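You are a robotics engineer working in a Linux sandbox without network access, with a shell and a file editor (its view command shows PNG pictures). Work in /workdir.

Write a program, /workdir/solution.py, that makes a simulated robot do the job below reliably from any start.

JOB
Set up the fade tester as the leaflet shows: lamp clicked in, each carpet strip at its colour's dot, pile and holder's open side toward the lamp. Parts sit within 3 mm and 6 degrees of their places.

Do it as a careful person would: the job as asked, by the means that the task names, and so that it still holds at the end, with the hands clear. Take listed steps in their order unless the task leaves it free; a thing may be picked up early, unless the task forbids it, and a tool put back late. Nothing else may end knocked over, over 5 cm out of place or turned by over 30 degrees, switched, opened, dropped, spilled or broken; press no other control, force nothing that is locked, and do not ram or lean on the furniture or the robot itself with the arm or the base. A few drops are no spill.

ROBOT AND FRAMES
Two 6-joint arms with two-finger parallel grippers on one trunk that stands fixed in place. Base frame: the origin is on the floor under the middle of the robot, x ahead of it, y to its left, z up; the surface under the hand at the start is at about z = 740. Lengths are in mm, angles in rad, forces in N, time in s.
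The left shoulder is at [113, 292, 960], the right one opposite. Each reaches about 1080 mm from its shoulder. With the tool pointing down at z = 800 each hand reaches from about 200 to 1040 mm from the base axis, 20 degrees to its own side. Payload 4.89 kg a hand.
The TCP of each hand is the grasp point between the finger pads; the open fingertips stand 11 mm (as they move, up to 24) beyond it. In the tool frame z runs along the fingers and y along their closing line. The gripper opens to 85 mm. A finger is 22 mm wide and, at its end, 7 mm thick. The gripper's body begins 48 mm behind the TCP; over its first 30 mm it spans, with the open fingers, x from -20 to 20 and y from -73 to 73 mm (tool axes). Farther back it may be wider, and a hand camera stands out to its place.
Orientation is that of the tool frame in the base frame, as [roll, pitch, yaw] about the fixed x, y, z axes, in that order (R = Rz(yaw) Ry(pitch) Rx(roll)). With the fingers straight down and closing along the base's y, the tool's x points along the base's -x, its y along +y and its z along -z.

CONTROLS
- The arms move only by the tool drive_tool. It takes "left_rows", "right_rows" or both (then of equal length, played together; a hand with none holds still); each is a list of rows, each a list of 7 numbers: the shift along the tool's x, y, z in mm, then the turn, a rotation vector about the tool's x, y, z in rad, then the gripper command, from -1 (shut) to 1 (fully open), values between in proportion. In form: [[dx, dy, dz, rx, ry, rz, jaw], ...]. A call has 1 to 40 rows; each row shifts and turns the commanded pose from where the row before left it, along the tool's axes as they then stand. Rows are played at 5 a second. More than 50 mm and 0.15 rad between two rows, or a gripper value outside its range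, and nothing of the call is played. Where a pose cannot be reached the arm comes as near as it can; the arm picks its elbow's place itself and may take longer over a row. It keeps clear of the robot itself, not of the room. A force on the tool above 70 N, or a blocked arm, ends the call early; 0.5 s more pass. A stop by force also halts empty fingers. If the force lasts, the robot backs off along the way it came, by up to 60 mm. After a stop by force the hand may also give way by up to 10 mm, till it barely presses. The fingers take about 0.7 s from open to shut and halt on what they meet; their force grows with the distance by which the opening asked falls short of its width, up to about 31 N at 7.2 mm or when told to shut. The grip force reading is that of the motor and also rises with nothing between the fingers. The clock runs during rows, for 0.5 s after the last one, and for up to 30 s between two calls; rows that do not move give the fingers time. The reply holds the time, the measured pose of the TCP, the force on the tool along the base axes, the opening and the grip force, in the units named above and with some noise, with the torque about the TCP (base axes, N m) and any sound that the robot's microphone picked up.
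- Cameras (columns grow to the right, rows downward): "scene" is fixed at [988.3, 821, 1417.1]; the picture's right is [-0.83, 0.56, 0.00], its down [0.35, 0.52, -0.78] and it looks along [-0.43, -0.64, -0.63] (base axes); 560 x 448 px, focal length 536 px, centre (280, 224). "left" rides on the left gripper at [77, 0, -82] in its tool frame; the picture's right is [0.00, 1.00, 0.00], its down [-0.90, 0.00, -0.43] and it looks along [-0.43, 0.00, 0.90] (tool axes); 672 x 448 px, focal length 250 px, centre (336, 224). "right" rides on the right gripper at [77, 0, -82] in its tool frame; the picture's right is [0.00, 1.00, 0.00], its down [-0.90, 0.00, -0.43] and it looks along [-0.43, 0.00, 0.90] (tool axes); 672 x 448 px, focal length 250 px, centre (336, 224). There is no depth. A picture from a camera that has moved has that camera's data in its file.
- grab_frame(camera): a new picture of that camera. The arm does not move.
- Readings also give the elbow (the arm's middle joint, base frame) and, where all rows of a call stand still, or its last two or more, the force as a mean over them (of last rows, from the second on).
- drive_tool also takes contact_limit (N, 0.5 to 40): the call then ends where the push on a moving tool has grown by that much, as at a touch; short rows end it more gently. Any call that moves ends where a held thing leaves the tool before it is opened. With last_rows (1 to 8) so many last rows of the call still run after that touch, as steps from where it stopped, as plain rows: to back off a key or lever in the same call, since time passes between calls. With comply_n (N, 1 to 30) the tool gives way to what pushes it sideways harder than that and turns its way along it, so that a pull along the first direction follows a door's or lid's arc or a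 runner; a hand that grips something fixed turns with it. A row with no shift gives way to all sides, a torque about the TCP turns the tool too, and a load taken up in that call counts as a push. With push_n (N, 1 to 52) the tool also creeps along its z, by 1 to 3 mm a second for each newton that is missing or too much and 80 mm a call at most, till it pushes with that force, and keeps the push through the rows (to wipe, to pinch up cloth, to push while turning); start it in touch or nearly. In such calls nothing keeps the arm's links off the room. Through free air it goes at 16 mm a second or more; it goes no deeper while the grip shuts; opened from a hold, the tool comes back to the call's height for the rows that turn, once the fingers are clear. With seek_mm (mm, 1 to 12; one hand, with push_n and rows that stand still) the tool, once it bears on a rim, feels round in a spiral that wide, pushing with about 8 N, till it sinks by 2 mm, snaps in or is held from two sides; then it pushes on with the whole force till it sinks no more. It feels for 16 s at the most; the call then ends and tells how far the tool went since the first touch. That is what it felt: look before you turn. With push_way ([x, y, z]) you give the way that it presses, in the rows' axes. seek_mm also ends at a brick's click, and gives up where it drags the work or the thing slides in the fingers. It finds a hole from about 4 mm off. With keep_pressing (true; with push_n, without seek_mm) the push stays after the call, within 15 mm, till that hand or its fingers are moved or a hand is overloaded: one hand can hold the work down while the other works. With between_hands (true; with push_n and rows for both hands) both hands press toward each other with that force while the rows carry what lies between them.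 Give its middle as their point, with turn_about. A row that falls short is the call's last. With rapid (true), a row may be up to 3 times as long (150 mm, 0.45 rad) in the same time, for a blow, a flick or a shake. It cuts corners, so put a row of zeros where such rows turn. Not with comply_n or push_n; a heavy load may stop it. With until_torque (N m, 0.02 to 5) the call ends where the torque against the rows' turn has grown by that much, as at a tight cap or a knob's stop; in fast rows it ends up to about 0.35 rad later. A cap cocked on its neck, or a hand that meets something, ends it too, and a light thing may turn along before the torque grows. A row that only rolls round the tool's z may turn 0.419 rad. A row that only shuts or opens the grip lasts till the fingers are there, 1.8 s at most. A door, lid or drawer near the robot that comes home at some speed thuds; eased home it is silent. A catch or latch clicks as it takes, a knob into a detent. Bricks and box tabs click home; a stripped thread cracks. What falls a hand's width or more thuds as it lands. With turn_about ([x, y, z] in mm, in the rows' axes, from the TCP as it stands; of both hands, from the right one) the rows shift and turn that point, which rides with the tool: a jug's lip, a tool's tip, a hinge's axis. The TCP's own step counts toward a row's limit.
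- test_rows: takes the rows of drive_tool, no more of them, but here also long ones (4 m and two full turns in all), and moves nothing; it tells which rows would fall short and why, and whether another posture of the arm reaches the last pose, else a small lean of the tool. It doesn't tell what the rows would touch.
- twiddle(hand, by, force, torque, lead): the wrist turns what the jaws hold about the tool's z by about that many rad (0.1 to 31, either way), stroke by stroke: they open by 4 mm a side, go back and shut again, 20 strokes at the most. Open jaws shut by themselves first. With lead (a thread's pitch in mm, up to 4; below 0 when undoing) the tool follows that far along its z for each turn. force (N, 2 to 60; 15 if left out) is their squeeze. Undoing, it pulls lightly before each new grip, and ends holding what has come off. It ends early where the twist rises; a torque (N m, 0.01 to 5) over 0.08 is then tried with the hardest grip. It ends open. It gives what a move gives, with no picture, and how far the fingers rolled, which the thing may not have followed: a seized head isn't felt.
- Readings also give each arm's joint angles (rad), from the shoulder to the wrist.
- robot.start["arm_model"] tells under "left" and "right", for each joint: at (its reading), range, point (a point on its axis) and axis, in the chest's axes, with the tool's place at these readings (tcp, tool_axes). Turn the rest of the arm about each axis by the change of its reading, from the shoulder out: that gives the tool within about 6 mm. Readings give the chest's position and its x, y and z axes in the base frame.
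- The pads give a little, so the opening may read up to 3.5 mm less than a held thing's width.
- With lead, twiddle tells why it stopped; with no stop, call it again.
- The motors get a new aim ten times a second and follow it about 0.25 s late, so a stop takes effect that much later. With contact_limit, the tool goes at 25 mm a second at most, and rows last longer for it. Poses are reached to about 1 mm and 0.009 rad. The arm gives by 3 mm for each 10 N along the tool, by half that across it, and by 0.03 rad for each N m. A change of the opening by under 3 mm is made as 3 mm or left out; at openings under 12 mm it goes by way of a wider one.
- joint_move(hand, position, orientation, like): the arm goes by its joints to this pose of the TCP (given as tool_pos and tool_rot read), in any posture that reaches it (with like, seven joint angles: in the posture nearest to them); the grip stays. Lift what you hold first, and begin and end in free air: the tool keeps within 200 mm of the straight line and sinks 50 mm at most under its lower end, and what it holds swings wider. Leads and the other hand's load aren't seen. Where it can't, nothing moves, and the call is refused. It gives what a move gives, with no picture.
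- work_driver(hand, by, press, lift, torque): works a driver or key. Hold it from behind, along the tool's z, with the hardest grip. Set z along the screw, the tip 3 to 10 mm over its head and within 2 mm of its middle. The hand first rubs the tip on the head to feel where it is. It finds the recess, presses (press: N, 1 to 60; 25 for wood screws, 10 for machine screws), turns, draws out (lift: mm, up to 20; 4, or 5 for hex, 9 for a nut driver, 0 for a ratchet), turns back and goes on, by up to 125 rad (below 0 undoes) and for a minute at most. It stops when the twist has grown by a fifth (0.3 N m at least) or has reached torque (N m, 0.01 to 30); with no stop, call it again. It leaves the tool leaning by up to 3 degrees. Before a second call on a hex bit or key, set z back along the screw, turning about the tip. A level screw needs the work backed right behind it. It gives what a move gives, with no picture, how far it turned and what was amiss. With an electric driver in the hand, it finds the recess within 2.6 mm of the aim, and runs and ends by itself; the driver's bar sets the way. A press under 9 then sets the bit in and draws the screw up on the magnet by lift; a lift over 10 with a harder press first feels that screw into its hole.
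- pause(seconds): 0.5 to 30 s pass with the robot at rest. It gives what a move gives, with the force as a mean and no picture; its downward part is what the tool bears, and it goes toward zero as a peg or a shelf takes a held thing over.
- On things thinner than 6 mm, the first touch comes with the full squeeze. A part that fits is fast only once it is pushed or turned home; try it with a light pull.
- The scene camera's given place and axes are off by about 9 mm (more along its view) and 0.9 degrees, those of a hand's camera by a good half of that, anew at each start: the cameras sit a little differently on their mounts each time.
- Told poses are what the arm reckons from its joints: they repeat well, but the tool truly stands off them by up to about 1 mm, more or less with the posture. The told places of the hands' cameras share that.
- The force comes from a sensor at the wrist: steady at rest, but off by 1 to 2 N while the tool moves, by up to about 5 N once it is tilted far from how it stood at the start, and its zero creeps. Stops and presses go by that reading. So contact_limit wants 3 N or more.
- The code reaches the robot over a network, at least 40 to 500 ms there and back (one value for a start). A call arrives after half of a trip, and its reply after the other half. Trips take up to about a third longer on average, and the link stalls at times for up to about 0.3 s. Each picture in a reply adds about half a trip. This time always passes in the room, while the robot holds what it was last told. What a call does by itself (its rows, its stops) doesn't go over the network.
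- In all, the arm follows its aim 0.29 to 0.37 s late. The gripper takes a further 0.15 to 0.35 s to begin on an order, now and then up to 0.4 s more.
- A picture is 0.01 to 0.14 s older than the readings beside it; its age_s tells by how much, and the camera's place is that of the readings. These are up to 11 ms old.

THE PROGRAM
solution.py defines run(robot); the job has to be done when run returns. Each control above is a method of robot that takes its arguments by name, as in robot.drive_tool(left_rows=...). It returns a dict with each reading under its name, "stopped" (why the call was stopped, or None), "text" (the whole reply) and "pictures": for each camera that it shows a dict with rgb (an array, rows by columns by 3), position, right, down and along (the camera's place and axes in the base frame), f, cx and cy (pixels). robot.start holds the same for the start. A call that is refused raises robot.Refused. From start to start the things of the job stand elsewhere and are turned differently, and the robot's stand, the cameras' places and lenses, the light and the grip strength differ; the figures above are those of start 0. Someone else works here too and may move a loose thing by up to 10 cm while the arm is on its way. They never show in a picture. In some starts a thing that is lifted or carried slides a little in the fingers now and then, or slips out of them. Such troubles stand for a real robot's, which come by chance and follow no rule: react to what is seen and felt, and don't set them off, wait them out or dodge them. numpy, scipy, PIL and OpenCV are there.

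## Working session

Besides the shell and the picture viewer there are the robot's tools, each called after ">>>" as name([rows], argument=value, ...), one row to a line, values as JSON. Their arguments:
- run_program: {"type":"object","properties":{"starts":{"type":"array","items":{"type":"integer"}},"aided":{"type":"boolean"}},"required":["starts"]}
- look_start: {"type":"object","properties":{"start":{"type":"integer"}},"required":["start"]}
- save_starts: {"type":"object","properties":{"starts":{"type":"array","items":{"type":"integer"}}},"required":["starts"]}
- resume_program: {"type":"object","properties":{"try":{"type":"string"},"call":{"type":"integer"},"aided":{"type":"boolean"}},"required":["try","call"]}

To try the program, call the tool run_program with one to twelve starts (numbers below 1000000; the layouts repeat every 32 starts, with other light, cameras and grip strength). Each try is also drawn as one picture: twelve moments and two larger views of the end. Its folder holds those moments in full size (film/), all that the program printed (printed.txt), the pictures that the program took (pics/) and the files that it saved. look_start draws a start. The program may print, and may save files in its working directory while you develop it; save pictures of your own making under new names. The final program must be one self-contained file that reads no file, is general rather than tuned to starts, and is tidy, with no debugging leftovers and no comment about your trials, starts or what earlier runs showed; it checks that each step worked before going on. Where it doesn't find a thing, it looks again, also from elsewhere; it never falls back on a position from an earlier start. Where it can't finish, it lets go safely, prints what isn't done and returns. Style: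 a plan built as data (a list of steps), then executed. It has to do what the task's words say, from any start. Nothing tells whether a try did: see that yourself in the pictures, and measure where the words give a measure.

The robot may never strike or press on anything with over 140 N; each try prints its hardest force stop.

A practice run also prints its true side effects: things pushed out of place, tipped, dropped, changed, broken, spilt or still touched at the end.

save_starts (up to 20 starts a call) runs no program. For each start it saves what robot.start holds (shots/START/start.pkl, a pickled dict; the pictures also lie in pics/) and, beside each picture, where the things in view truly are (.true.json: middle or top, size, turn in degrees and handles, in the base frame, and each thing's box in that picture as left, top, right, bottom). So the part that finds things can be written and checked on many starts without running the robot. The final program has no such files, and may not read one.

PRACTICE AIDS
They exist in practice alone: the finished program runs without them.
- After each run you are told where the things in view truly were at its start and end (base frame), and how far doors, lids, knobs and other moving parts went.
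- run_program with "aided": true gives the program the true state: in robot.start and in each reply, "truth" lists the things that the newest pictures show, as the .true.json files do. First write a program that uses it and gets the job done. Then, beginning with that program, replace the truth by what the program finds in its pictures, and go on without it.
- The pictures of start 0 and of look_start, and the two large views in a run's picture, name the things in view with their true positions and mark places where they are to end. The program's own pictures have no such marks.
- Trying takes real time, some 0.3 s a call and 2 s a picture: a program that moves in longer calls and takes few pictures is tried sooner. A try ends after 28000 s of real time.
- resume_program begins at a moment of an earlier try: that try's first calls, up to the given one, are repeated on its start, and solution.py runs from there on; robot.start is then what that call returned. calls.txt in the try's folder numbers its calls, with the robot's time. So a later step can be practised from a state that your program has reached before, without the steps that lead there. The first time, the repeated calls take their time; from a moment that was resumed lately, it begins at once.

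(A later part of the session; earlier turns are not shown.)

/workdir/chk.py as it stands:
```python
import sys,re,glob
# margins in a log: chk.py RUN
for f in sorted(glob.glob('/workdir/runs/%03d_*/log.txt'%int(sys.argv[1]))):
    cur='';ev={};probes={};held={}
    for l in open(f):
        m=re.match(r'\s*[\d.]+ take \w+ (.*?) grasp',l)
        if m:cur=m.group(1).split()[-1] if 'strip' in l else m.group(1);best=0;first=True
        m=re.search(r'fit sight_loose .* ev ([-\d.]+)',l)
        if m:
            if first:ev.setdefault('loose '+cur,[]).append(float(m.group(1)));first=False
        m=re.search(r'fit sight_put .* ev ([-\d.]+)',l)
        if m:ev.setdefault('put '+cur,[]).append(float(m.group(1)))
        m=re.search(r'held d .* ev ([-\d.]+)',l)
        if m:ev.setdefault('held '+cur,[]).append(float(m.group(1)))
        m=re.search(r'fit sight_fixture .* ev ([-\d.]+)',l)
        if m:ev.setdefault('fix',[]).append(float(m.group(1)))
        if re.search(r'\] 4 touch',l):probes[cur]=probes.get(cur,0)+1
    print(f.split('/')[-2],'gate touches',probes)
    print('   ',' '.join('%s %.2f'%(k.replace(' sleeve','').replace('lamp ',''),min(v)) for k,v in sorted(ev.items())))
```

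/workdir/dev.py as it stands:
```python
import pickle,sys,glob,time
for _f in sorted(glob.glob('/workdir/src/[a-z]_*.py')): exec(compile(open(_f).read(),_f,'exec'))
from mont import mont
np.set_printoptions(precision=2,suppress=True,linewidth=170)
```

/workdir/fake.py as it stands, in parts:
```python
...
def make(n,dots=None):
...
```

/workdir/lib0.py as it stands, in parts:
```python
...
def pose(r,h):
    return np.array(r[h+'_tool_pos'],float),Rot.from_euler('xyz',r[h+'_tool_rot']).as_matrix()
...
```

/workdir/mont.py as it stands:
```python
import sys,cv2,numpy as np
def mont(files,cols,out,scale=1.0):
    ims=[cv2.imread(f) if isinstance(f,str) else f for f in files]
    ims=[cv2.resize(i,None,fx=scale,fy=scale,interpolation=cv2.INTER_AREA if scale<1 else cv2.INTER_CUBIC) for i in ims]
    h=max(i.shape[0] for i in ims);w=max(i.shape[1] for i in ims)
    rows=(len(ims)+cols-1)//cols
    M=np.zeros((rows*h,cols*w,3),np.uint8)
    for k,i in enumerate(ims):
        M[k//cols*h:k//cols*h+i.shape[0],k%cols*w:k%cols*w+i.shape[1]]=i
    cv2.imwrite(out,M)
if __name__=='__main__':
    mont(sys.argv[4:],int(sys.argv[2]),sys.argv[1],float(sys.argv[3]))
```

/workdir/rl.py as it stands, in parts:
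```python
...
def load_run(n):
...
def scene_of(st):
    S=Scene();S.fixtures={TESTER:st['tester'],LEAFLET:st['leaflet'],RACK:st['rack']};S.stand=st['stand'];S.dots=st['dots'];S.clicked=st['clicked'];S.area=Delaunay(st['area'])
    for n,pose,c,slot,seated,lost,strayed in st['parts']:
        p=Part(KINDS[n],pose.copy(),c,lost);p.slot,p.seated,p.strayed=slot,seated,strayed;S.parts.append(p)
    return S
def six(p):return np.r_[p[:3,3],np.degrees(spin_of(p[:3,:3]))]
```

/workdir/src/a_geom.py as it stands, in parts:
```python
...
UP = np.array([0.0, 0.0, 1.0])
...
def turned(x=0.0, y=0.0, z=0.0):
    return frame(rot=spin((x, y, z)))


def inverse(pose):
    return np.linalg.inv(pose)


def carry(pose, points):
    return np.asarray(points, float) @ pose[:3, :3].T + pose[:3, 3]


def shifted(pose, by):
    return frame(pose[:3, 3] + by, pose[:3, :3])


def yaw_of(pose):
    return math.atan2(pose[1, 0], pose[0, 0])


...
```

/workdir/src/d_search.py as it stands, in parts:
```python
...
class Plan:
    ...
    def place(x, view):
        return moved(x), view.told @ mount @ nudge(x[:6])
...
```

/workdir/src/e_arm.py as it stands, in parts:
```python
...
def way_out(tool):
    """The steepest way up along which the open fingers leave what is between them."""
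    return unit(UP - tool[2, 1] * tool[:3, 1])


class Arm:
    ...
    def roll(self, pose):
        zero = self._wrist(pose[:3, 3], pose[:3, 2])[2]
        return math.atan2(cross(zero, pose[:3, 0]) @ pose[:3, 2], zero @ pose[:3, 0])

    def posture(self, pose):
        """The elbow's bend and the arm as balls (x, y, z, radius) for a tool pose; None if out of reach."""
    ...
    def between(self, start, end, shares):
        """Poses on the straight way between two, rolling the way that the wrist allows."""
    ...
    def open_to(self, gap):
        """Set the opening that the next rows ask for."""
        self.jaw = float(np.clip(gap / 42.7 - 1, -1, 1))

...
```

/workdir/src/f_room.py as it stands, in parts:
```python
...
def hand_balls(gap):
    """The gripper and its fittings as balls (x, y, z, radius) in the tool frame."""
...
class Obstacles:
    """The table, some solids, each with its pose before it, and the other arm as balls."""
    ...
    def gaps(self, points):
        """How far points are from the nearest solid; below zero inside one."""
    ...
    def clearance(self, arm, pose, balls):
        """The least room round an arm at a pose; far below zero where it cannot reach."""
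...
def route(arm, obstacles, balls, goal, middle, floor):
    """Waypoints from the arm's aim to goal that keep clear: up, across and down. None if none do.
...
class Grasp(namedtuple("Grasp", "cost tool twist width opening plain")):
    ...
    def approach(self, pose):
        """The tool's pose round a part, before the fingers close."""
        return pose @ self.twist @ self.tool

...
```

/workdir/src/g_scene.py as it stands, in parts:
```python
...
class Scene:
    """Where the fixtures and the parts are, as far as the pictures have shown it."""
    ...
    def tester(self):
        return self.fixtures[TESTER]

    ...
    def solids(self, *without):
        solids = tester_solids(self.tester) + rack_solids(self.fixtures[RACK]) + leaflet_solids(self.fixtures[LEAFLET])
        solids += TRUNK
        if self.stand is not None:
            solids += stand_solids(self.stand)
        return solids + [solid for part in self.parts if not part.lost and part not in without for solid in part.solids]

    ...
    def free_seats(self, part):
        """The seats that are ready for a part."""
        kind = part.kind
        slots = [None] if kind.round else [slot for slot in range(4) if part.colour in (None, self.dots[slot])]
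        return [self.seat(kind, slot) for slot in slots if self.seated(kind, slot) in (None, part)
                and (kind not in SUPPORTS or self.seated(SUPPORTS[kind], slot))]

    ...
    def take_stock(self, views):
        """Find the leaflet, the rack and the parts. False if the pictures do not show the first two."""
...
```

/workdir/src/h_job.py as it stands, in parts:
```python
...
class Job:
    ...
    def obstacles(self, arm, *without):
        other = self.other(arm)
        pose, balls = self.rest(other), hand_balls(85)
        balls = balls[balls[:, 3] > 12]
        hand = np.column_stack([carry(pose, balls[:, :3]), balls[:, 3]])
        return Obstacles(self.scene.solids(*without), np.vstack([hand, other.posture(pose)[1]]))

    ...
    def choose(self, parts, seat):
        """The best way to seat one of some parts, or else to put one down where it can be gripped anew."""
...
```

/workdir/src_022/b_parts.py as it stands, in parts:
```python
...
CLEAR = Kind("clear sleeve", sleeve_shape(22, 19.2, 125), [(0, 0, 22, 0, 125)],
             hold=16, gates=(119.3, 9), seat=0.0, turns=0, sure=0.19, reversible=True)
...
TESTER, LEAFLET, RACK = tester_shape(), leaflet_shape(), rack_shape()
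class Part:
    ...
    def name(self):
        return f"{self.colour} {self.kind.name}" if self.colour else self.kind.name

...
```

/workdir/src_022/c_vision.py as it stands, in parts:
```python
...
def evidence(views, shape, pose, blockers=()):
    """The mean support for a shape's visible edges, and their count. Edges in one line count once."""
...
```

>>> run_program(starts=[13,15,16,17,19,20,21,44])

```text
start 13: the program ran to its end; ended at 184 s after 81 calls; force stops 0; side effects: none; picture: runs/024_start13/film.png
truly, at the start (base frame, mm): strip holder middle [815.0, 294.0, 773.0], turned -11.0 degrees; red fade strip middle [798.0, 200.0, 795.0], turned -134.0 degrees; black hood middle [515.0, -96.0, 754.0], turned -139.0 degrees; strip holder middle [883.0, 372.0, 773.0], turned 82.0 degrees; blue fade strip middle [714.0, 280.0, 795.0], turned -134.0 degrees; black hood middle [627.0, 157.0, 754.0], turned -104.0 degrees; strip holder middle [1017.0, 167.0, 773.0], turned 124.0 degrees; green fade strip middle [840.0, 160.0, 795.0], turned -134.0 degrees; black hood middle [421.0, -128.0, 754.0], turned -115.0 degrees; strip holder middle [932.0, 268.0, 773.0], turned 32.0 degrees; yellow fade strip middle [756.0, 240.0, 795.0], turned -134.0 degrees; black hood middle [609.0, -187.0, 754.0], turned 151.0 degrees; amber filter sleeve middle [674.0, -160.0, 795.0], turned -159.0 degrees; clear filter sleeve middle [471.0, -164.0, 802.0], turned 142.0 degrees; lamp lid middle [607.0, -298.0, 756.0], turned 151.0 degrees; lamp tube middle [471.0, -22.0, 800.0], turned -160.0 degrees
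truly, at the end (base frame, mm): strip holder middle [815.0, 294.0, 773.0], turned -11.0 degrees; red fade strip middle [798.0, 200.0, 795.0], turned -134.0 degrees; black hood middle [515.0, -96.0, 754.0], turned -139.0 degrees; strip holder middle [883.0, 372.0, 773.0], turned 82.0 degrees; blue fade strip middle [714.0, 280.0, 795.0], turned -134.0 degrees; black hood middle [627.0, 157.0, 754.0], turned -104.0 degrees; strip holder middle [1017.0, 167.0, 773.0], turned 124.0 degrees; green fade strip middle [840.0, 160.0, 795.0], turned -134.0 degrees; black hood middle [421.0, -128.0, 754.0], turned -115.0 degrees; strip holder middle [932.0, 268.0, 773.0], turned 32.0 degrees; yellow fade strip middle [756.0, 240.0, 795.0], turned -134.0 degrees; black hood middle [609.0, -187.0, 754.0], turned 151.0 degrees; amber filter sleeve middle [704.0, 4.0, 848.0], turned -159.0 degrees; clear filter sleeve middle [471.0, -164.0, 802.0], turned 142.0 degrees; lamp lid middle [607.0, -298.0, 756.0], turned 151.0 degrees; lamp tube middle [704.0, 4.0, 846.0], turned -160.0 degrees
At the clear sleeve: there is no way to take the clear sleeve.
At the clear sleeve: there is no way to take the clear sleeve.
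At the clear sleeve: there is no way to take the clear sleeve.
At the clear sleeve: there is no way to take the clear sleeve.
At the clear sleeve: there is no way to take the clear sleeve.
At the clear sleeve: there is no way to take the clear sleeve.
At the clear sleeve: there is no way to take the clear sleeve.
EXC R['troubles']>_LIM['troubles'] or ('slipped' not in k and _CUR[k]>=_LIM['same']+3*('no way' in k)):raise _Abort(k)
                                                                                                             ^^^^^^^^^^^^^^^
<run_path>._Abort: there is no way to take the clear sleeve

start 15: the program ran to its end; ended at 837 s after 334 calls; force stops 0; side effects: none; picture: runs/024_start15/film.png
truly, at the start (base frame, mm): strip holder middle [666.0, 343.0, 773.0], turned 7.0 degrees; red fade strip middle [805.0, 206.0, 795.0], turned -139.0 degrees; black hood middle [383.0, -59.0, 754.0], turned -23.0 degrees; strip holder middle [791.0, 381.0, 773.0], turned 33.0 degrees; blue fade strip middle [728.0, 294.0, 795.0], turned -139.0 degrees; black hood middle [400.0, 131.0, 754.0], turned -137.0 degrees; strip holder middle [884.0, 327.0, 773.0], turned 158.0 degrees; green fade strip middle [843.0, 163.0, 795.0], turned -139.0 degrees; black hood middle [307.0, 41.0, 754.0], turned 35.0 degrees; strip holder middle [918.0, 383.0, 773.0], turned 4.0 degrees; yellow fade strip middle [766.0, 250.0, 795.0], turned -139.0 degrees; black hood middle [436.0, -11.0, 754.0], turned -110.0 degrees; amber filter sleeve middle [552.0, -9.0, 795.0], turned -171.0 degrees; clear filter sleeve middle [556.0, -106.0, 802.0], turned -127.0 degrees; lamp lid middle [503.0, 163.0, 756.0], turned 155.0 degrees; lamp tube middle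 [494.0, 40.0, 800.0], turned -134.0 degrees
truly, at the end (base frame, mm): strip holder middle [668.0, 173.0, 816.0], turned 0.0 degrees; red fade strip middle [732.0, 110.0, 846.0], turned -91.0 degrees; black hood middle [604.0, 109.0, 882.0], turned 89.0 degrees; strip holder middle [732.0, 110.0, 816.0], turned -90.0 degrees; blue fade strip middle [668.0, 174.0, 846.0], turned 0.0 degrees; black hood middle [668.0, 174.0, 882.0], turned 180.0 degrees; strip holder middle [669.0, 45.0, 816.0], turned 180.0 degrees; green fade strip middle [604.0, 109.0, 846.0], turned 90.0 degrees; black hood middle [733.0, 110.0, 882.0], turned 91.0 degrees; strip holder middle [604.0, 109.0, 816.0], turned 90.0 degrees; yellow fade strip middle [669.0, 45.0, 846.0], turned 180.0 degrees; black hood middle [670.0, 45.0, 882.0], turned 180.0 degrees; amber filter sleeve middle [668.0, 110.0, 848.0], turned 166.0 degrees; clear filter sleeve middle [669.0, 110.0, 845.0], turned -124.0 degrees; lamp lid middle [669.0, 110.0, 914.0], turned 132.0 degrees; lamp tube middle [668.0, 110.0, 846.0], turned -112.0 degrees
The fade tester is set up.

start 16: the program ran to its end; ended at 901 s after 372 calls; force stops 0; side effects: none; picture: runs/024_start16/film.png
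truly, at the start (base frame, mm): strip holder middle [869.0, 314.0, 773.0], turned 65.0 degrees; red fade strip middle [842.0, 161.0, 795.0], turned -124.0 degrees; black hood middle [481.0, 24.0, 754.0], turned -166.0 degrees; strip holder middle [944.0, 282.0, 773.0], turned -140.0 degrees; blue fade strip middle [746.0, 227.0, 795.0], turned -124.0 degrees; black hood middle [402.0, -26.0, 754.0], turned 56.0 degrees; strip holder middle [934.0, 200.0, 773.0], turned -89.0 degrees; green fade strip middle [890.0, 129.0, 795.0], turned -124.0 degrees; black hood middle [704.0, -204.0, 754.0], turned 80.0 degrees; strip holder middle [1000.0, 120.0, 773.0], turned 151.0 degrees; yellow fade strip middle [794.0, 194.0, 795.0], turned -124.0 degrees; black hood middle [470.0, -54.0, 754.0], turned -86.0 degrees; amber filter sleeve middle [568.0, -168.0, 795.0], turned -162.0 degrees; clear filter sleeve middle [567.0, 112.0, 802.0], turned 11.0 degrees; lamp lid middle [448.0, -152.0, 756.0], turned -123.0 degrees; lamp tube middle [544.0, -89.0, 800.0], turned -134.0 degrees
truly, at the end (base frame, mm): strip holder middle [767.0, 3.0, 816.0], turned -90.0 degrees; red fade strip middle [767.0, 3.0, 846.0], turned -90.0 degrees; black hood middle [704.0, 67.0, 882.0], turned 180.0 degrees; strip holder middle [703.0, 67.0, 816.0], turned 0.0 degrees; blue fade strip middle [703.0, 67.0, 846.0], turned 0.0 degrees; black hood middle [767.0, 2.0, 882.0], turned 90.0 degrees; strip holder middle [640.0, 4.0, 816.0], turned 90.0 degrees; green fade strip middle [641.0, 3.0, 846.0], turned 90.0 degrees; black hood middle [704.0, -61.0, 882.0], turned 0.0 degrees; strip holder middle [704.0, -61.0, 816.0], turned -180.0 degrees; yellow fade strip middle [704.0, -61.0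, 846.0], turned -180.0 degrees; black hood middle [641.0, 4.0, 882.0], turned -90.0 degrees; amber filter sleeve middle [703.0, 4.0, 848.0], turned -163.0 degrees; clear filter sleeve middle [704.0, 4.0, 845.0], turned -11.0 degrees; lamp lid middle [704.0, 4.0, 914.0], turned -123.0 degrees; lamp tube middle [704.0, 4.0, 846.0], turned -134.0 degrees
At the hood at the blue dot: the hood is not as it was.
The fade tester is set up.

start 17: the program ran to its end; ended at 788 s after 371 calls; force stops 0; side effects: none; picture: runs/024_start17/film.png
truly, at the start (base frame, mm): strip holder middle [730.0, 353.0, 773.0], turned -84.0 degrees; red fade strip middle [846.0, 180.0, 795.0], turned -131.0 degrees; black hood middle [619.0, -252.0, 754.0], turned 70.0 degrees; strip holder middle [787.0, 373.0, 773.0], turned -24.0 degrees; blue fade strip middle [757.0, 256.0, 795.0], turned -131.0 degrees; black hood middle [678.0, -173.0, 754.0], turned -124.0 degrees; strip holder middle [892.0, 266.0, 773.0], turned 39.0 degrees; green fade strip middle [890.0, 143.0, 795.0], turned -131.0 degrees; black hood middle [537.0, -176.0, 754.0], turned -72.0 degrees; strip holder middle [969.0, 171.0, 773.0], turned -19.0 degrees; yellow fade strip middle [802.0, 218.0, 795.0], turned -131.0 degrees; black hood middle [723.0, -122.0, 754.0], turned 126.0 degrees; amber filter sleeve middle [584.0, -71.0, 795.0], turned -130.0 degrees; clear filter sleeve middle [640.0, -93.0, 802.0], turned -39.0 degrees; lamp lid middle [402.0, 19.0, 756.0], turned -20.0 degrees; lamp tube middle [497.0, -21.0, 800.0], turned -115.0 degrees
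truly, at the end (base frame, mm): strip holder middle [640.0, 74.0, 816.0], turned 90.0 degrees; red fade strip middle [768.0, 75.0, 846.0], turned -90.0 degrees; black hood middle [703.0, 138.0, 882.0], turned 0.0 degrees; strip holder middle [703.0, 139.0, 816.0], turned 0.0 degrees; blue fade strip middle [703.0, 139.0, 846.0], turned 0.0 degrees; black hood middle [768.0, 76.0, 882.0], turned -90.0 degrees; strip holder middle [767.0, 75.0, 816.0], turned -90.0 degrees; green fade strip middle [640.0, 74.0, 846.0], turned 90.0 degrees; black hood middle [640.0, 74.0, 882.0], turned -90.0 degrees; strip holder middle [703.0, 10.0, 816.0], turned 180.0 degrees; yellow fade strip middle [704.0, 10.0, 846.0], turned 179.0 degrees; black hood middle [704.0, 10.0, 882.0], turned -1.0 degrees; amber filter sleeve middle [704.0, 74.0, 848.0], turned -85.0 degrees; clear filter sleeve middle [704.0, 75.0, 845.0], turned -39.0 degrees; lamp lid middle [704.0, 75.0, 914.0], turned -39.0 degrees; lamp tube middle [704.0, 74.0, 846.0], turned -115.0 degrees
At the lamp lid: the lamp lid slipped out of the fingers.
The fade tester is set up.

start 19: the program ran to its end; ended at 925 s after 435 calls; force stops 0; side effects: none; picture: runs/024_start19/film.png
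truly, at the start (base frame, mm): strip holder middle [691.0, 350.0, 773.0], turned -77.0 degrees; red fade strip middle [789.0, 165.0, 795.0], turned -135.0 degrees; black hood middle [380.0, -114.0, 754.0], turned 147.0 degrees; strip holder middle [763.0, 331.0, 773.0], turned 140.0 degrees; blue fade strip middle [706.0, 247.0, 795.0], turned -135.0 degrees; black hood middle [362.0, 1.0, 754.0], turned 93.0 degrees; strip holder middle [846.0, 324.0, 773.0], turned 49.0 degrees; green fade strip middle [830.0, 124.0, 795.0], turned -135.0 degrees; black hood middle [730.0, -96.0, 754.0], turned 8.0 degrees; strip holder middle [954.0, 228.0, 773.0], turned -138.0 degrees; yellow fade strip middle [748.0, 206.0, 795.0], turned -135.0 degrees; black hood middle [419.0, 40.0, 754.0], turned 34.0 degrees; amber filter sleeve middle [535.0, -138.0, 795.0], turned -145.0 degrees; clear filter sleeve middle [481.0, -178.0, 802.0], turned -28.0 degrees; lamp lid middle [573.0, 187.0, 756.0], turned 114.0 degrees; lamp tube middle [479.0, -19.0, 800.0], turned -104.0 degrees
truly, at the end (base frame, mm): strip holder middle [604.0, 39.0, 816.0], turned 90.0 degrees; red fade strip middle [733.0, 38.0, 846.0], turned -89.0 degrees; black hood middle [604.0, 38.0, 882.0], turned -90.0 degrees; strip holder middle [669.0, 103.0, 816.0], turned 0.0 degrees; blue fade strip middle [669.0, 104.0, 846.0], turned 0.0 degrees; black hood middle [732.0, 37.0, 882.0], turned 91.0 degrees; strip holder middle [732.0, 38.0, 816.0], turned -89.0 degrees; green fade strip middle [604.0, 38.0, 846.0], turned 90.0 degrees; black hood middle [669.0, -25.0, 882.0], turned -180.0 degrees; strip holder middle [669.0, -25.0, 816.0], turned -180.0 degrees; yellow fade strip middle [669.0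, -25.0, 846.0], turned -179.0 degrees; black hood middle [669.0, 104.0, 882.0], turned 0.0 degrees; amber filter sleeve middle [668.0, 39.0, 848.0], turned -142.0 degrees; clear filter sleeve middle [668.0, 39.0, 845.0], turned -32.0 degrees; lamp lid middle [668.0, 39.0, 914.0], turned 120.0 degrees; lamp tube middle [668.0, 39.0, 846.0], turned -103.0 degrees
At the amber sleeve: the amber sleeve slipped out of the fingers.
At the lamp lid: the fingers missed the lamp lid.
At the holder at the blue dot: the holder slipped out of the fingers.
The fade tester is set up.

start 20: the program ran to its end; ended at 176 s after 79 calls; force stops 0; side effects: none; picture: runs/024_start20/film.png
truly, at the start (base frame, mm): strip holder middle [835.0, 3.0, 773.0], turned 136.0 degrees; red fade strip middle [774.0, -186.0, 795.0], turned 168.0 degrees; black hood middle [392.0, -22.0, 754.0], turned 122.0 degrees; strip holder middle [935.0, -52.0, 773.0], turned 75.0 degrees; blue fade strip middle [798.0, -73.0, 795.0], turned 168.0 degrees; black hood middle [309.0, -103.0, 754.0], turned -171.0 degrees; strip holder middle [967.0, -333.0, 773.0], turned 168.0 degrees; green fade strip middle [762.0, -243.0, 795.0], turned 168.0 degrees; black hood middle [332.0, -157.0, 754.0], turned 68.0 degrees; strip holder middle [977.0, -242.0, 773.0], turned 94.0 degrees; yellow fade strip middle [786.0, -130.0, 795.0], turned 168.0 degrees; black hood middle [288.0, 1.0, 754.0], turned -62.0 degrees; amber filter sleeve middle [463.0, -273.0, 795.0], turned 179.0 degrees; clear filter sleeve middle [348.0, -359.0, 802.0], turned -86.0 degrees; lamp lid middle [372.0, -252.0, 756.0], turned -17.0 degrees; lamp tube middle [440.0, -121.0, 800.0], turned 157.0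 degrees
truly, at the end (base frame, mm): strip holder middle [835.0, 3.0, 773.0], turned 136.0 degrees; red fade strip middle [774.0, -186.0, 795.0], turned 168.0 degrees; black hood middle [392.0, -22.0, 754.0], turned 122.0 degrees; strip holder middle [935.0, -52.0, 773.0], turned 75.0 degrees; blue fade strip middle [798.0, -73.0, 795.0], turned 168.0 degrees; black hood middle [309.0, -103.0, 754.0], turned -171.0 degrees; strip holder middle [967.0, -333.0, 773.0], turned 168.0 degrees; green fade strip middle [762.0, -243.0, 795.0], turned 168.0 degrees; black hood middle [332.0, -157.0, 754.0], turned 68.0 degrees; strip holder middle [977.0, -242.0, 773.0], turned 94.0 degrees; yellow fade strip middle [786.0, -130.0, 795.0], turned 168.0 degrees; black hood middle [288.0, 1.0, 754.0], turned -62.0 degrees; amber filter sleeve middle [600.0, -196.0, 848.0], turned 179.0 degrees; clear filter sleeve middle [348.0, -359.0, 802.0], turned -86.0 degrees; lamp lid middle [372.0, -252.0, 756.0], turned -17.0 degrees; lamp tube middle [600.0, -195.0, 846.0], turned 134.0 degrees
At the clear sleeve: there is no free way for the right arm.
At the clear sleeve: there is no free way for the right arm.
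At the clear sleeve: there is no free way for the right arm.
At the clear sleeve: there is no free way for the right arm.
EXC CUR['troubles']>_LIM['troubles'] or ('slipped' not in k and _CUR[k]>=_LIM['same']+3*('no way' in k)):raise _Abort(k)
                                                                                                             ^^^^^^^^^^^^^^^
<run_path>._Abort: there is no free way for the right arm

start 21: the program ran to its end; ended at 710 s after 352 calls; force stops 0; side effects: none; picture: runs/024_start21/film.png
truly, at the start (base frame, mm): strip holder middle [848.0, 288.0, 773.0], turned -155.0 degrees; red fade strip middle [866.0, 89.0, 795.0], turned -128.0 degrees; black hood middle [652.0, 127.0, 754.0], turned 73.0 degrees; strip holder middle [891.0, 190.0, 773.0], turned -21.0 degrees; blue fade strip middle [775.0, 161.0, 795.0], turned -128.0 degrees; black hood middle [512.0, -34.0, 754.0], turned 44.0 degrees; strip holder middle [996.0, 201.0, 773.0], turned 75.0 degrees; green fade strip middle [911.0, 54.0, 795.0], turned -128.0 degrees; black hood middle [627.0, -182.0, 754.0], turned 125.0 degrees; strip holder middle [932.0, 233.0, 773.0], turned -11.0 degrees; yellow fade strip middle [820.0, 125.0, 795.0], turned -128.0 degrees; black hood middle [561.0, 85.0, 754.0], turned 50.0 degrees; amber filter sleeve middle [684.0, -176.0, 795.0], turned -132.0 degrees; clear filter sleeve middle [450.0, -129.0, 802.0], turned -152.0 degrees; lamp lid middle [530.0, -193.0, 756.0], turned -99.0 degrees; lamp tube middle [580.0, -88.0, 800.0], turned -132.0 degrees
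truly, at the end (base frame, mm): strip holder middle [803.0, -32.0, 816.0], turned -90.0 degrees; red fade strip middle [804.0, -33.0, 846.0], turned -90.0 degrees; black hood middle [804.0, -33.0, 882.0], turned 90.0 degrees; strip holder middle [739.0, 33.0, 816.0], turned 0.0 degrees; blue fade strip middle [740.0, 33.0, 846.0], turned 1.0 degrees; black hood middle [740.0, 33.0, 882.0], turned 0.0 degrees; strip holder middle [739.0, -96.0, 816.0], turned 180.0 degrees; green fade strip middle [675.0, -31.0, 846.0], turned 90.0 degrees; black hood middle [740.0, -96.0, 882.0], turned -1.0 degrees; strip holder middle [675.0, -31.0, 816.0], turned 90.0 degrees; yellow fade strip middle [739.0, -96.0, 846.0], turned 180.0 degrees; black hood middle [675.0, -31.0, 882.0], turned 90.0 degrees; amber filter sleeve middle [738.0, -32.0, 848.0], turned -110.0 degrees; clear filter sleeve middle [739.0, -31.0, 845.0], turned -150.0 degrees; lamp lid middle [739.0, -31.0, 914.0], turned -76.0 degrees; lamp tube middle [739.0, -32.0, 846.0], turned -132.0 degrees
The fade tester is set up.

start 44: the program ran to its end; ended at 771 s after 373 calls; force stops 0; side effects: none; picture: runs/024_start44/film.png
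truly, at the start (base frame, mm): strip holder middle [782.0, 286.0, 773.0], turned -35.0 degrees; red fade strip middle [774.0, 179.0, 795.0], turned -138.0 degrees; black hood middle [507.0, 87.0, 754.0], turned -105.0 degrees; strip holder middle [860.0, 245.0, 773.0], turned -87.0 degrees; blue fade strip middle [696.0, 264.0, 795.0], turned -138.0 degrees; black hood middle [369.0, -72.0, 754.0], turned -92.0 degrees; strip holder middle [903.0, 131.0, 773.0], turned -131.0 degrees; green fade strip middle [814.0, 136.0, 795.0], turned -138.0 degrees; black hood middle [668.0, -191.0, 754.0], turned -118.0 degrees; strip holder middle [1040.0, -48.0, 773.0], turned -34.0 degrees; yellow fade strip middle [735.0, 221.0, 795.0], turned -138.0 degrees; black hood middle [592.0, -268.0, 754.0], turned 58.0 degrees; amber filter sleeve middle [628.0, -117.0, 795.0], turned -158.0 degrees; clear filter sleeve middle [487.0, -113.0, 802.0], turned -89.0 degrees; lamp lid middle [421.0, -16.0, 756.0], turned 172.0 degrees; lamp tube middle [556.0, -66.0, 800.0], turned -137.0 degrees
truly, at the end (base frame, mm): strip holder middle [768.0, 4.0, 816.0], turned -91.0 degrees; red fade strip middle [768.0, 4.0, 846.0], turned -91.0 degrees; black hood middle [768.0, 4.0, 882.0], turned -90.0 degrees; strip holder middle [639.0, 3.0, 816.0], turned 90.0 degrees; blue fade strip middle [703.0, 68.0, 846.0], turned 0.0 degrees; black hood middle [704.0, -60.0, 882.0], turned -179.0 degrees; strip holder middle [704.0, 67.0, 816.0], turned 0.0 degrees; green fade strip middle [640.0, 3.0, 846.0], turned 90.0 degrees; black hood middle [704.0, 68.0, 882.0], turned 180.0 degrees; strip holder middle [704.0, -60.0, 816.0], turned -180.0 degrees; yellow fade strip middle [705.0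, -61.0, 846.0], turned -179.0 degrees; black hood middle [640.0, 3.0, 882.0], turned 90.0 degrees; amber filter sleeve middle [703.0, 4.0, 848.0], turned -158.0 degrees; clear filter sleeve middle [704.0, 4.0, 845.0], turned -89.0 degrees; lamp lid middle [704.0, 4.0, 914.0], turned 150.0 degrees; lamp tube middle [704.0, 4.0, 846.0], turned -137.0 degrees
The fade tester is set up.
```

```bash
cd /workdir; for s in 13 20; do sed -n '18,35p' runs/024_start$s/log.txt | cut -c1-130; grep -A4 "fit the clear" runs/024_start$s/log.txt | head -6; done; cat > t46.py <<'E'
from rl import *
import fake,dev
for n in (13,20):
    D,R,view=load_run('24/%d'%n);S=scene_of(D['end']);print(n,'tester',six(S.tester),'leaf',six(S.fixtures[LEAFLET]),'rack',six(S.fixtures[RACK]))
    print('   leaflet yaw',np.degrees(yaw_of(S.fixtures[LEAFLET])),(inverse(S.tester)@S.fixtures[LEAFLET])[:3,3],'fake',six(fake.make(n).scene.fixtures[LEAFLET]))
E
python3 t46.py
```

```text
  72.0 take_stock True cpu 19.9
  72.0       green strip  [840.27 159.31 795.87] up [ 0. -0.  1.] yaw -44  ev 0.47 2807
  72.0       red strip  [798.08 199.07 795.71] up [-0. -0.  1.] yaw -43  ev 0.50 2404
  72.0       yellow strip  [756.1  239.06 795.46] up [-0. -0.  1.] yaw -43  ev 0.52 1724
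  72.0       blue strip  [714.12 279.67 795.68] up [ 0. -0.  1.] yaw -43  ev 0.45 1317
  72.0       lamp tube  [471.16 -23.16 799.91] up [-0.  0.  1.] yaw 0  ev 0.41 1187
  72.0       amber sleeve  [ 674.29 -160.62  795.25] up [ 0. -0.  1.] yaw 0  ev 0.51 1871
  72.0       clear sleeve  [1173.6  -162.33  802.5 ] up [0. 0. 1.] yaw 0  ev 0.35 21
  72.0       lamp lid  [ 607.85 -299.18  756.03] up [-0.  0.  1.] yaw 0  ev 0.46 1620
  72.0       holder  [932.81 267.21 772.53] up [-0. -0.  1.] yaw 123  ev 0.36 2668
  72.0       hood  [515.42 -96.9  754.42] up [0. 0. 1.] yaw 131  ev 0.55 1383
  72.0       holder  [815.27 293.04 772.52] up [ 0. -0.  1.] yaw 79  ev 0.36 1938
  72.0       hood  [ 421.85 -129.21  754.9 ] up [-0.  0.  1.] yaw 155  ev 0.54 735
  72.0       holder  [1017.36  166.44  772.16] up [-0. -0.  1.] yaw -147  ev 0.32 2326
  72.0       hood  [627.61 156.06 754.61] up [ 0. -0.  1.] yaw 166  ev 0.53 1890
  72.0       holder  [883.01 371.36 772.63] up [-0.  0.  1.] yaw 172  ev 0.33 1602
  72.0       hood  [ 610.11 -187.94  754.41] up [-0. -0.  1.] yaw 61  ev 0.53 1514
  72.0 fit the lamp tube
 183.2 fit the clear sleeve
 183.2 TROUBLE in fit there is no way to take the clear sleeve
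 183.2 fit the clear sleeve
 183.2 TROUBLE in fit there is no way to take the clear sleeve
 183.2 fit the clear sleeve
 183.2 TROUBLE in fit there is no way to take the clear sleeve
  70.4 take_stock True cpu 19.5
  70.4       green strip  [ 761.04 -242.49  795.77] up [ 0. -0.  1.] yaw -102  ev 0.43 2645
  70.4       red strip  [ 772.82 -185.66  795.69] up [-0. -0.  1.] yaw -102  ev 0.47 2501
  70.4       yellow strip  [ 784.62 -128.8   795.51] up [ 0. -0.  1.] yaw -101  ev 0.51 2515
  70.4       blue strip  [796.64 -72.15 795.54] up [ 0. -0.  1.] yaw -102  ev 0.46 2578
  70.4       lamp tube  [ 438.32 -120.2   800.05] up [0. 0. 1.] yaw 0  ev 0.39 1763
  70.4       amber sleeve  [ 462.11 -272.81  794.54] up [ 0. -0.  1.] yaw -0  ev 0.41 2123
  70.4       clear sleeve  [ 347.   -358.41  801.58] up [0. 0. 1.] yaw -0  ev 0.40 1127
  70.4       lamp lid  [ 370.12 -252.13  755.2 ] up [-0.  0.  1.] yaw -0  ev 0.49 1720
  70.4       holder  [833.11   3.13 773.43] up [-0. -0.  1.] yaw -134  ev 0.39 2235
  70.4       hood  [390.74 -21.63 754.35] up [0. 0. 1.] yaw 32  ev 0.53 1100
  70.4       holder  [932.56 -51.93 773.01] up [-0.  0.  1.] yaw 165  ev 0.35 1887
  70.4       hood  [286.67   0.82 754.36] up [0. 0. 1.] yaw 28  ev 0.52 729
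  70.4       holder  [ 965.62 -332.84  772.79] up [-0.  0.  1.] yaw -103  ev 0.32 1389
  70.4       hood  [ 330.   -156.94  754.72] up [0. 0. 1.] yaw 158  ev 0.51 910
  70.4       holder  [ 975.77 -241.11  772.54] up [-0.  0.  1.] yaw -177  ev 0.32 1298
  70.4       hood  [ 307.86 -102.88  754.43] up [ 0. -0.  1.] yaw 99  ev 0.52 877
  70.4 fit the lamp tube
 175.9 fit the clear sleeve
 175.9 take right clear sleeve grasp(w44 c2.0 tilt10)
 175.9 TROUBLE in take there is no free way for the right arm
 175.9 TROUBLE in fit there is no free way for the right arm
 175.9 fit the clear sleeve
 175.9 take right clear sleeve grasp(w44 c2.0 tilt10)
13 tester [704.15   2.35 783.71   0.     0.     0.01] leaf [ 878.33 -136.9   739.95   25.71  -73.4  -125.06] rack [777.29 219.25 740.19   0.     0.   136.33]
   leaflet yaw -141.72950383754176 [ 174.16 -139.29  -43.76] fake [ 804.42 -185.92  740.     28.75  -69.4  -119.72]
20 tester [ 598.56 -194.14  783.89    0.     -0.     45.08] leaf [ 652.55 -334.67  740.04    4.42   87.91  151.06] rack [ 778.9  -157.38  740.31    0.      0.     78.18]
   leaflet yaw 174.08226532675658 [ -61.39 -137.46  -43.85] fake [ 525.   -412.5   740.      0.    -90.27 -155.73]
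```

```bash
cd /workdir; cat > t47.py <<'E'
from rl import *
import fake,dev
D,R,view=load_run('24/20')
j=fake.make(20);j.scene=S=scene_of(D['end']);j.out=[]
arm=j.arms['right'];arm.aim=arm.pose=R[-1]['tool'];arm.gap=40
p=[p for p in S.parts if p.kind is CLEAR][0]
w=j.choose([p],S.free_seats(p)[0]);print(w.arm.hand,w.cost,w.grasp.cost,w.place.pose[:3,3])
tool=w.grasp.approach(w.source);goal=shifted(tool,45*way_out(tool));arm.open_to(w.grasp.opening)
balls = np.vstack([hand_balls(round(arm.gap)), hand_balls(round(42.7 * (arm.jaw + 1)))])
ob=j.obstacles(arm,None)
print(six(arm.aim),arm.roll(arm.aim),six(goal),goal[:3,2],arm.roll(goal),arm.base)
for r in (-45,0,10,25,50,80,115,155,200):
    q=shifted(goal,r*UP);po=arm.posture(q)
    print(r,ob.clearance(arm,q,balls),po and po[0],ob.clearance(arm,shifted(arm.aim,r*UP),balls))
print(route(arm,ob,balls,goal,S.tester[:3,3],900) is not None)
for r in (0,25,50,80,115):
  print([int(ob.clearance(arm,q,balls)) for q in arm.between(shifted(arm.aim,r*UP),shifted(goal,r*UP),np.linspace(0,1,15))])
E
python3 t47.py; cat > t48.py <<'E'
from rl import *
import dev
D,R,view=load_run(sys.argv[1]);st=R[16]['state'];S=Scene();S.fixtures={TESTER:st['tester']};S.dots=st['dots']
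V=[view(i) for i in range(16)]
_f=dev.fit_and_judge
def f(views,part,pose,*a,**k):
    r=_f(views,part,pose,*a,**k)
    if part.kind.name.startswith(sys.argv[2]):print(part.name,pose[:3,3],r[1][:3,3],'%.2f'%r[0],evidence(views,part.kind.shape,r[1],a[0])[1])
    return r
dev.fit_and_judge=f
S.take_stock(V)
E
python3 t48.py 24/13 clear
```

```text
right 3.661313318101094 2.0 [0. 0. 0.]
[ 598.79 -192.59  946.82   -0.14 -179.6     0.95] 0.1736414728076632 [ 345.39 -356.8   906.02   65.33  157.67   -5.72] [ 0.12 -0.12 -0.98] 0.6118663484959058 [  60.  -420.   959.8]
-45 -2.4964090848007494 2.688727071816277 3.6677623112052835
0 15.322805193250417 2.6046099695036307 22.32782521341618
10 15.322805193250417 2.5843754264712833 31.99838100998612
25 15.322805193250417 2.553167160943026 44.42561980830095
50 15.322805193250417 2.4991330112660406 41.994850240164396
80 15.322805193250417 2.4314118536137284 39.58826346123573
115 15.322805193250417 2.34896145091148 37.501358432540144
155 15.322805193250417 2.2506293376741655 36.089206920028175
200 15.322805193250417 2.1349625130299446 35.781769508625416
False
[22, 17, 17, 28, 24, 19, 15, 11, 8, 6, 5, 6, 10, 16, 15]
[44, 38, 32, 26, 21, 16, 12, 8, 6, 4, 4, 5, 9, 16, 15]
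[41, 35, 29, 23, 18, 13, 9, 6, 3, 2, 2, 4, 8, 16, 15]
[39, 33, 26, 21, 16, 11, 7, 4, 1, 0, 1, 3, 8, 16, 15]
[37, 30, 24, 18, 13, 9, 5, 2, 0, 0, 0, 2, 8, 16, 15]
clear sleeve [ 470.07 -165.64  740.  ] [ 471.49 -165.59  739.37] 0.34 1195
clear sleeve [ 862.07 -377.64  740.  ] [ 862.07 -377.64  740.  ] 0.00 0
clear sleeve [ 790.07 -267.64  740.  ] [ 790.14 -266.71  739.92] 0.08 692
clear sleeve [ 600.07 -265.64  740.  ] [ 600.89 -264.83  739.95] 0.02 1358
clear sleeve [ 384.07 -187.64  740.  ] [ 384.1  -189.27  739.97] 0.07 734
clear sleeve [1174.07 -161.64  740.  ] [1173.6  -162.33  740.  ] 0.35 21
```

```bash
cd /workdir; cat >> t47.py <<'E'
sol=S.solids()
for q in arm.between(arm.aim,goal,np.linspace(0,1,8)):
    po=arm.posture(q)[1];P=np.vstack([carry(q,balls[:,:3]),po[:,:3]]);r=np.r_[balls[:,3],po[:,3]]
    g=np.array([Obstacles([s]).gaps(P)-r for s in sol]);i,k=np.unravel_index(g.argmin(),g.shape)
    print(q[:3,3],'solid',i,sol[i][1:],'ball',k-len(balls),P[k],r[k],g[i,k].round(1),'all',round(ob.clearance(arm,q,balls),1))
E
python3 t47.py | tail -8
```

```text
[ 598.79 -192.59  946.82] solid 24 (0, 0, 13.5, 0, 110) ball -115 [ 598.63 -216.29  928.38] 4.0 22.3 all 22.3
[ 562.59 -216.05  941.  ] solid 24 (0, 0, 13.5, 0, 110) ball -78 [ 575.08 -191.61  918.79] 1.0 17.2 all 17.2
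[ 526.39 -239.51  935.17] solid 13 (2000, 100, 0, -100, 2000) ball 10 [ 106.03 -414.4  1382.31] 70.0 24.3 all 24.3
[ 490.19 -262.97  929.34] solid 13 (2000, 100, 0, -100, 2000) ball 10 [  66.25 -419.45 1384.8 ] 70.0 15.2 all 15.2
[ 453.99 -286.42  923.51] solid 13 (2000, 100, 0, -100, 2000) ball 10 [  23.7  -421.69 1383.29] 70.0 8.6 all 8.6
[ 417.79 -309.88  917.68] solid 13 (2000, 100, 0, -100, 2000) ball 10 [ -22.66 -419.54 1376.73] 70.0 6.0 all 6.0
[ 381.59 -333.34  911.85] solid 13 (2000, 100, 0, -100, 2000) ball 10 [ -74.23 -410.1  1362.97] 70.0 10.0 all 10.0
[ 345.39 -356.8   906.02] solid 13 (2000, 100, 0, -100, 2000) ball 4 [ 195.78 -442.83 1130.2 ] 60.0 15.3 all 15.3
```

View /workdir/runs/024_start20/film.png

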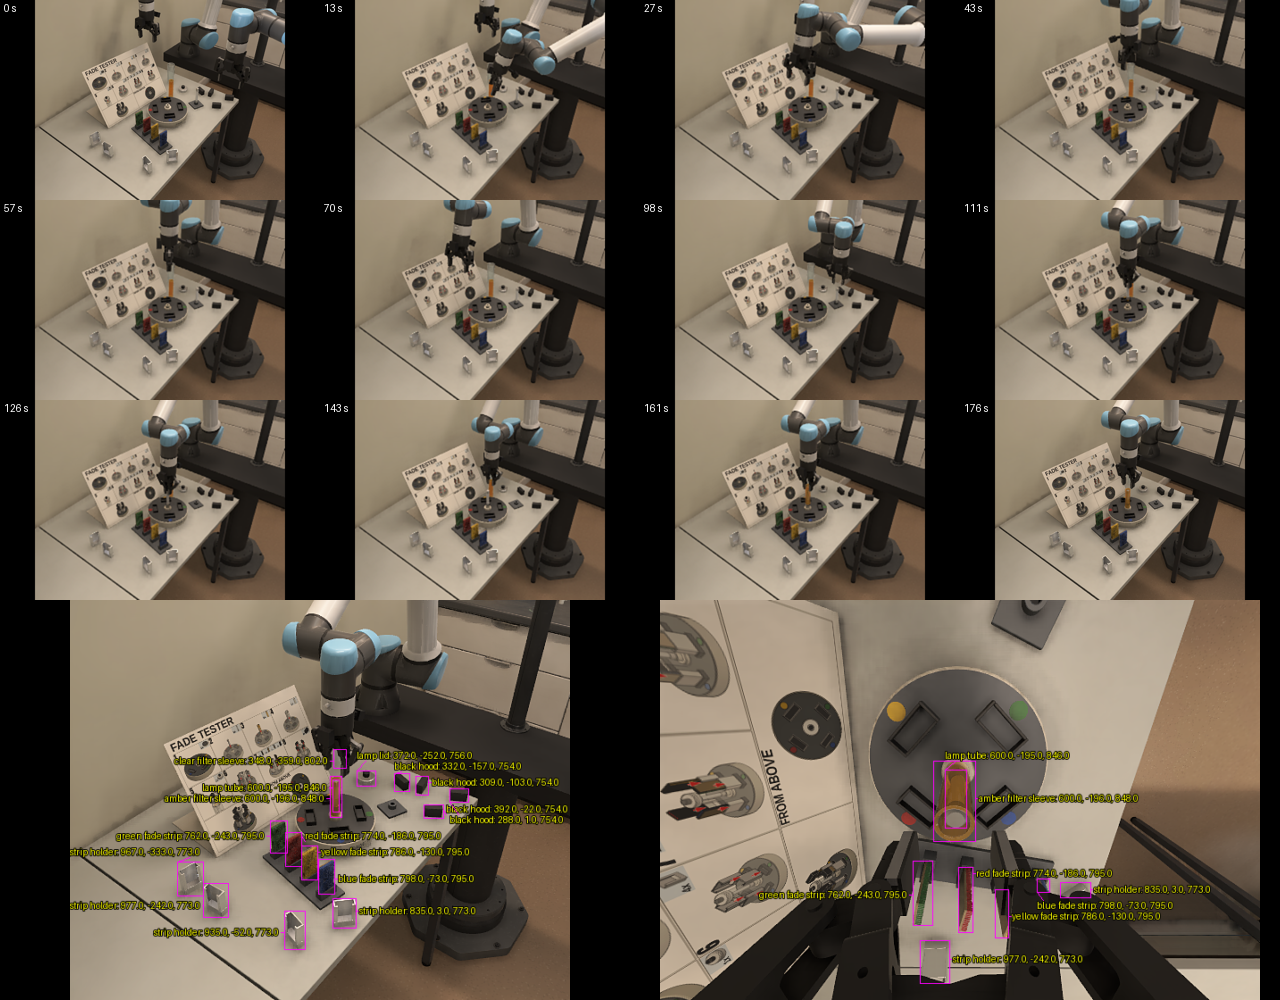

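```bash
cd /workdir; grep -B6 -A22 "missed the lamp lid" runs/024_start19/log.txt | grep -v look_about | cut -c1-135 | head -30; cat > t49.py <<'E'
from rl import *
LEAF=pickle.load(open('leaf.pkl','rb'));seen={}
for f in sorted(glob.glob('runs/*/rec.pkl')):
    n=int(f.split('start')[1].split('/')[0])
    try:e=pickle.load(open(f,'rb'))['end']
    except Exception:continue
    if e.get('leaflet') is not None and int(f[5:8])>=12:seen[n%32]=e
for n,e in sorted(seen.items()):
    LEAF[n]=e['leaflet'];ty=np.degrees(yaw_of(e['tester']));ly=np.degrees(yaw_of(e['leaflet']));sn=ty+45+90*round((ly-ty-45)/90)
    print(n,'tester',e['tester'][:2,3].round(),round(ty,1),'leaf',round(ly),'off',round(ly-sn,1),'in table frame',carry(turned(z=-np.radians(sn)),e['leaflet'][:3,3])[:2].round(),carry(turned(z=-np.radians(sn)),e['tester'][:3,3])[:2].round())
pickle.dump(LEAF,open('leaf.pkl','wb'))
E
python3 t49.py; cat t26.py
```

```text
 255.4 fit the lamp lid
 255.4 take right lamp lid grasp(w20 c0.0 tilt0)
 259.6 look 32 right take call 124
 259.6    fit sight_loose d [-0.14 -0.22  0.46  0.   -0.   -0.01] at [574.07 186.84 739.67] ev 0.45 264
 263.2    feel [ -0.   0. -36.] 5 free [574.27 187.33 785.94] F [-0.2 -0.3  0.1] gap 40.0
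 265.3    LOST lamp lid [574.07 186.84 755.67] by take
 265.3 TROUBLE in take the fingers missed the lamp lid
 265.3 TROUBLE in fit the fingers missed the lamp lid
 269.3 find_lost
 294.8 search None cpu 7.2
 294.8       lamp lid  [502.62 151.27 755.  ] up [ 0. -0.  1.] yaw -0  ev 0.49 1030
 294.8 fit the lamp lid
 294.8 take left lamp lid grasp(w20 c0.0 tilt0)
 309.6 look 37 left take call 140
 309.6    fit sight_loose d [-0.51  0.37  0.46  0.   -0.   -0.01] at [502.11 150.95 739.46] ev 0.40 264
 309.6    fit sight_loose d [ 0.17 -0.06  0.03  0.    0.   -0.  ] at [502.29 150.89 771.49] ev 0.25 133
 313.3    feel [  0.   0. -36.] 5 free [502.51 151.47 785.39] F [-0.2  0.4  0.5] gap 40.5
 317.1 put left place(T [  0.   0. 115.] None)
 320.6 look 38 left enter call 146
 320.6    held d [ 0.26 -0.76 -0.12  0.02  0.11  0.  ] ev 0.45 213
 320.6    fit sight_fixture d [ 0.3   0.38 -0.11 -0.    0.   -0.04] at [669.7   38.46 783.65] ev 0.55 677
 320.6    fit aim_for d [ 0.26 -0.17  0.03 -0.08 -0.04 -0.  ] at [669.15  38.48 783.7 ] ev 0.37 196
 324.1    feel [ -0.   -0.  -23.3] 5 free [ -0.61   0.24 129.92] F [-0.4  0.2  0.2] gap 19.7
 327.1    feel [-0.  -0.  -8.8] 4 free [ -0.81   0.44 119.82] F [-0.3 -0.3 -0.1] gap 19.7
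 329.3    feel [ -0.   -0.  -12.8] 6 touch [ -0.74   0.55 114.02] F [0.5 0.6 1.2] gap 19.7
0 tester [634.  75.] 0.1 leaf -138 off -2.8 in table frame [-550.  528.] [-501.  396.]
1 tester [740. -30.] -0.1 leaf -132 off 3.4 in table frame [-583.  742.] [-502.  544.]
2 tester [ 601. -194.] 45.0 leaf -177 off 3.0 in table frame [-606.  393.] [-601.  193.]
3 tester [703.   4.] 0.0 leaf -133 off 1.5 in table frame [-591.  693.] [-500.  494.]
4 tester [668.  40.] -0.1 leaf -120 off 14.6 in table frame [-578.  636.] [-501.  444.]
5 tester [669.  38.] -0.0 leaf -147 off -12.0 in table frame [-561.  640.] [-500.  445.]
6 tester [703.  73.] 0.0 leaf -130 off 4.6 in table frame [-498.  650.] [-548.  446.]
7 tester [ 599. -194.] 45.0 leaf 176 off -3.6 in table frame [-489.  333.] [-599.  195.]
8 tester [704.  74.] -0.0 leaf -149 off -13.9 in table frame [-650.  615.] [-550.  445.]
9 tester [704.   2.] -0.1 leaf -140 off -4.6 in table frame [-487.  700.] [-499.  496.]
10 tester [669.  38.] 0.0 leaf -132 off 2.6 in table frame [-528.  666.] [-500.  446.]
11 tester [ 600. -195.] 45.0 leaf 180 off -0.2 in table frame [-710.  377.] [-600.  195.]
12 tester [703.   4.] -0.0 leaf -132 off 2.5 in table frame [-432.  688.] [-500.  494.]
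13 tester [704.   2.] 0.0 leaf -142 off -6.7 in table frame [-524.  718.] [-499.  496.]
14 tester [740.  39.] -0.1 leaf -138 off -3.4 in table frame [-468.  712.] [-551.  495.]
15 tester [670. 111.] 0.0 leaf -125 off 10.3 in table frame [-628.  573.] [-552.  395.]
16 tester [704.   3.] -0.0 leaf -142 off -7.3 in table frame [-598.  705.] [-500.  495.]
17 tester [702.  74.] -0.1 leaf -132 off 3.2 in table frame [-593.  648.] [-549.  444.]
19 tester [670.  38.] 0.0 leaf -137 off -1.7 in table frame [-620.  635.] [-501.  447.]
20 tester [ 599. -194.] 45.1 leaf 174 off -6.0 in table frame [-652.  336.] [-598.  195.]
21 tester [738. -32.] -0.1 leaf -138 off -2.6 in table frame [-455.  716.] [-500.  543.]
22 tester [668.  39.] -0.0 leaf -133 off 2.5 in table frame [-401.  644.] [-501.  445.]
# Monte Carlo: planner coverage for dropped parts
from fake import *
import dev,io,contextlib,fake
dev.TRIES=6
def dense(kind):
    P=[]
    for hx,hy,r,b,t in kind.solids:
        s=Shape(5)
        for z in np.linspace(b,t,2+int((t-b)//7)):
            s.circle(r,z) if r else s.loop(rectangle(hx,hy),z).add(np.array([(*c,z) for c in rectangle(hx,hy)]),UP)
        P.append(s.points)
    return np.vstack(P)
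def settle(S,p,xy,rs,z0):
    kind=p.kind;P=dense(kind)-kind.centre;sol=[s for s in S.solids(p) if np.linalg.norm(s[0][:2,3]-xy)<170+max(s[1:4])] or S.solids(p)[:1];O=Obstacles(sol)
    def drop(R,xy,z):
        Q=P@R.T+(*xy,0)
        g=lambda z:min(O.gaps(Q+z*UP).min(),Q[:,2].min()+z-TABLE)
        while g(z)<0:z+=3
        for _ in range(25):
            d=g(z)
            if d<0.15:break
            z-=max(d,.15)
        return z
    R=Rotation.from_rotvec(rs.randn(3)*0.8).as_matrix();z=drop(R,xy,z0)
    for i in range(150):
        s=0.3*(1-i/155)**1.5;R2=spin(rs.randn(3)*s*(1,1,.3))@R;xy2=xy+rs.randn(2)*s*14;z2=drop(R2,xy2,z+1)
        if z2<z-0.3*np.linalg.norm(xy2-xy):R,xy,z=R2,xy2,z2
    k=np.abs(R[2]).argmax()
    if abs(R[2,k])>0.985 or (kind.round and abs(R[2,2])<.15 and kind is not LID):
        up=np.eye(3)[k]*np.sign(R[2,k]) if not(kind.round and k<2) else unit(R[2]*(1,1,0));a=R@up;ax=cross(a,UP);R2=spin(ax)@R;z2=drop(R2,xy,z+5)
        if z2<z+.5:R,z=R2,z2
    return frame((*xy,z),R)@frame(-kind.centre)
res=[];rs=np.random.RandomState(int(sys.argv[1]))
for it in range(int(sys.argv[2])):
    n=rs.randint(24);j=make(n);j.out=[];S=j.scene;k=rs.randint(16)
    for st in PLAN[:k]:
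        sl=j.slot(st);p=min([p for p in S.parts if p.kind is st.kind and not p.seated and p.colour in(None,st.colour)],key=lambda p:apart(p.pose,S.tester));p.pose=S.where(S.seat(st.kind,sl));p.seated,p.slot=True,sl
    st=PLAN[k];p=min([p for p in S.parts if p.kind is st.kind and not p.seated and p.colour in(None,st.colour)],key=lambda p:apart(p.pose,S.tester))
    u=rs.rand()**3;xy=p.pose[:2,3]*(1-u)+u*S.where(S.seat(st.kind,j.slot(st)))[:2,3]+rs.randn(2)*25
    p.pose=settle(S,p,xy,rs,1020);p.strayed=True
    if p.kind.lowest(p.pose)>850:continue
    keep=[q for q in S.parts if q.kind is p.kind and q is not p and not q.seated and p.kind is not STRIP]
    pose0=p.pose.copy();t=time.time();f=io.StringIO();ok=True
    with contextlib.redirect_stdout(f):
        try:j.carry_out(PLAN[:max(x for x,s in enumerate(PLAN) if s.kind is p.kind)+1])
        except Stuck as e:ok=False
    rel=carry(inverse(S.tester),carry(pose0,p.kind.centre))
    print('ok  ' if ok else 'FAIL',n,k,'%-12s'%p.kind.name,'up',pose0[2,:3].round(2),'low %.0f r %.0f'%(p.kind.lowest(pose0)-TABLE+0,np.hypot(*rel[:2])),'room %.0f'%Obstacles(S.solids(p)).gaps(carry(pose0,p.kind.hull)).min(),'%.0fs'%(time.time()-t),' '.join(o for o in j.out)[:100],f.getvalue().split('\n')[0].split(':')[-1][:40],flush=True)
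    res.append((ok,n,k,S.parts.index(p),pose0));pickle.dump(res,open(f'mc_{sys.argv[1]}.pkl','wb'))
```

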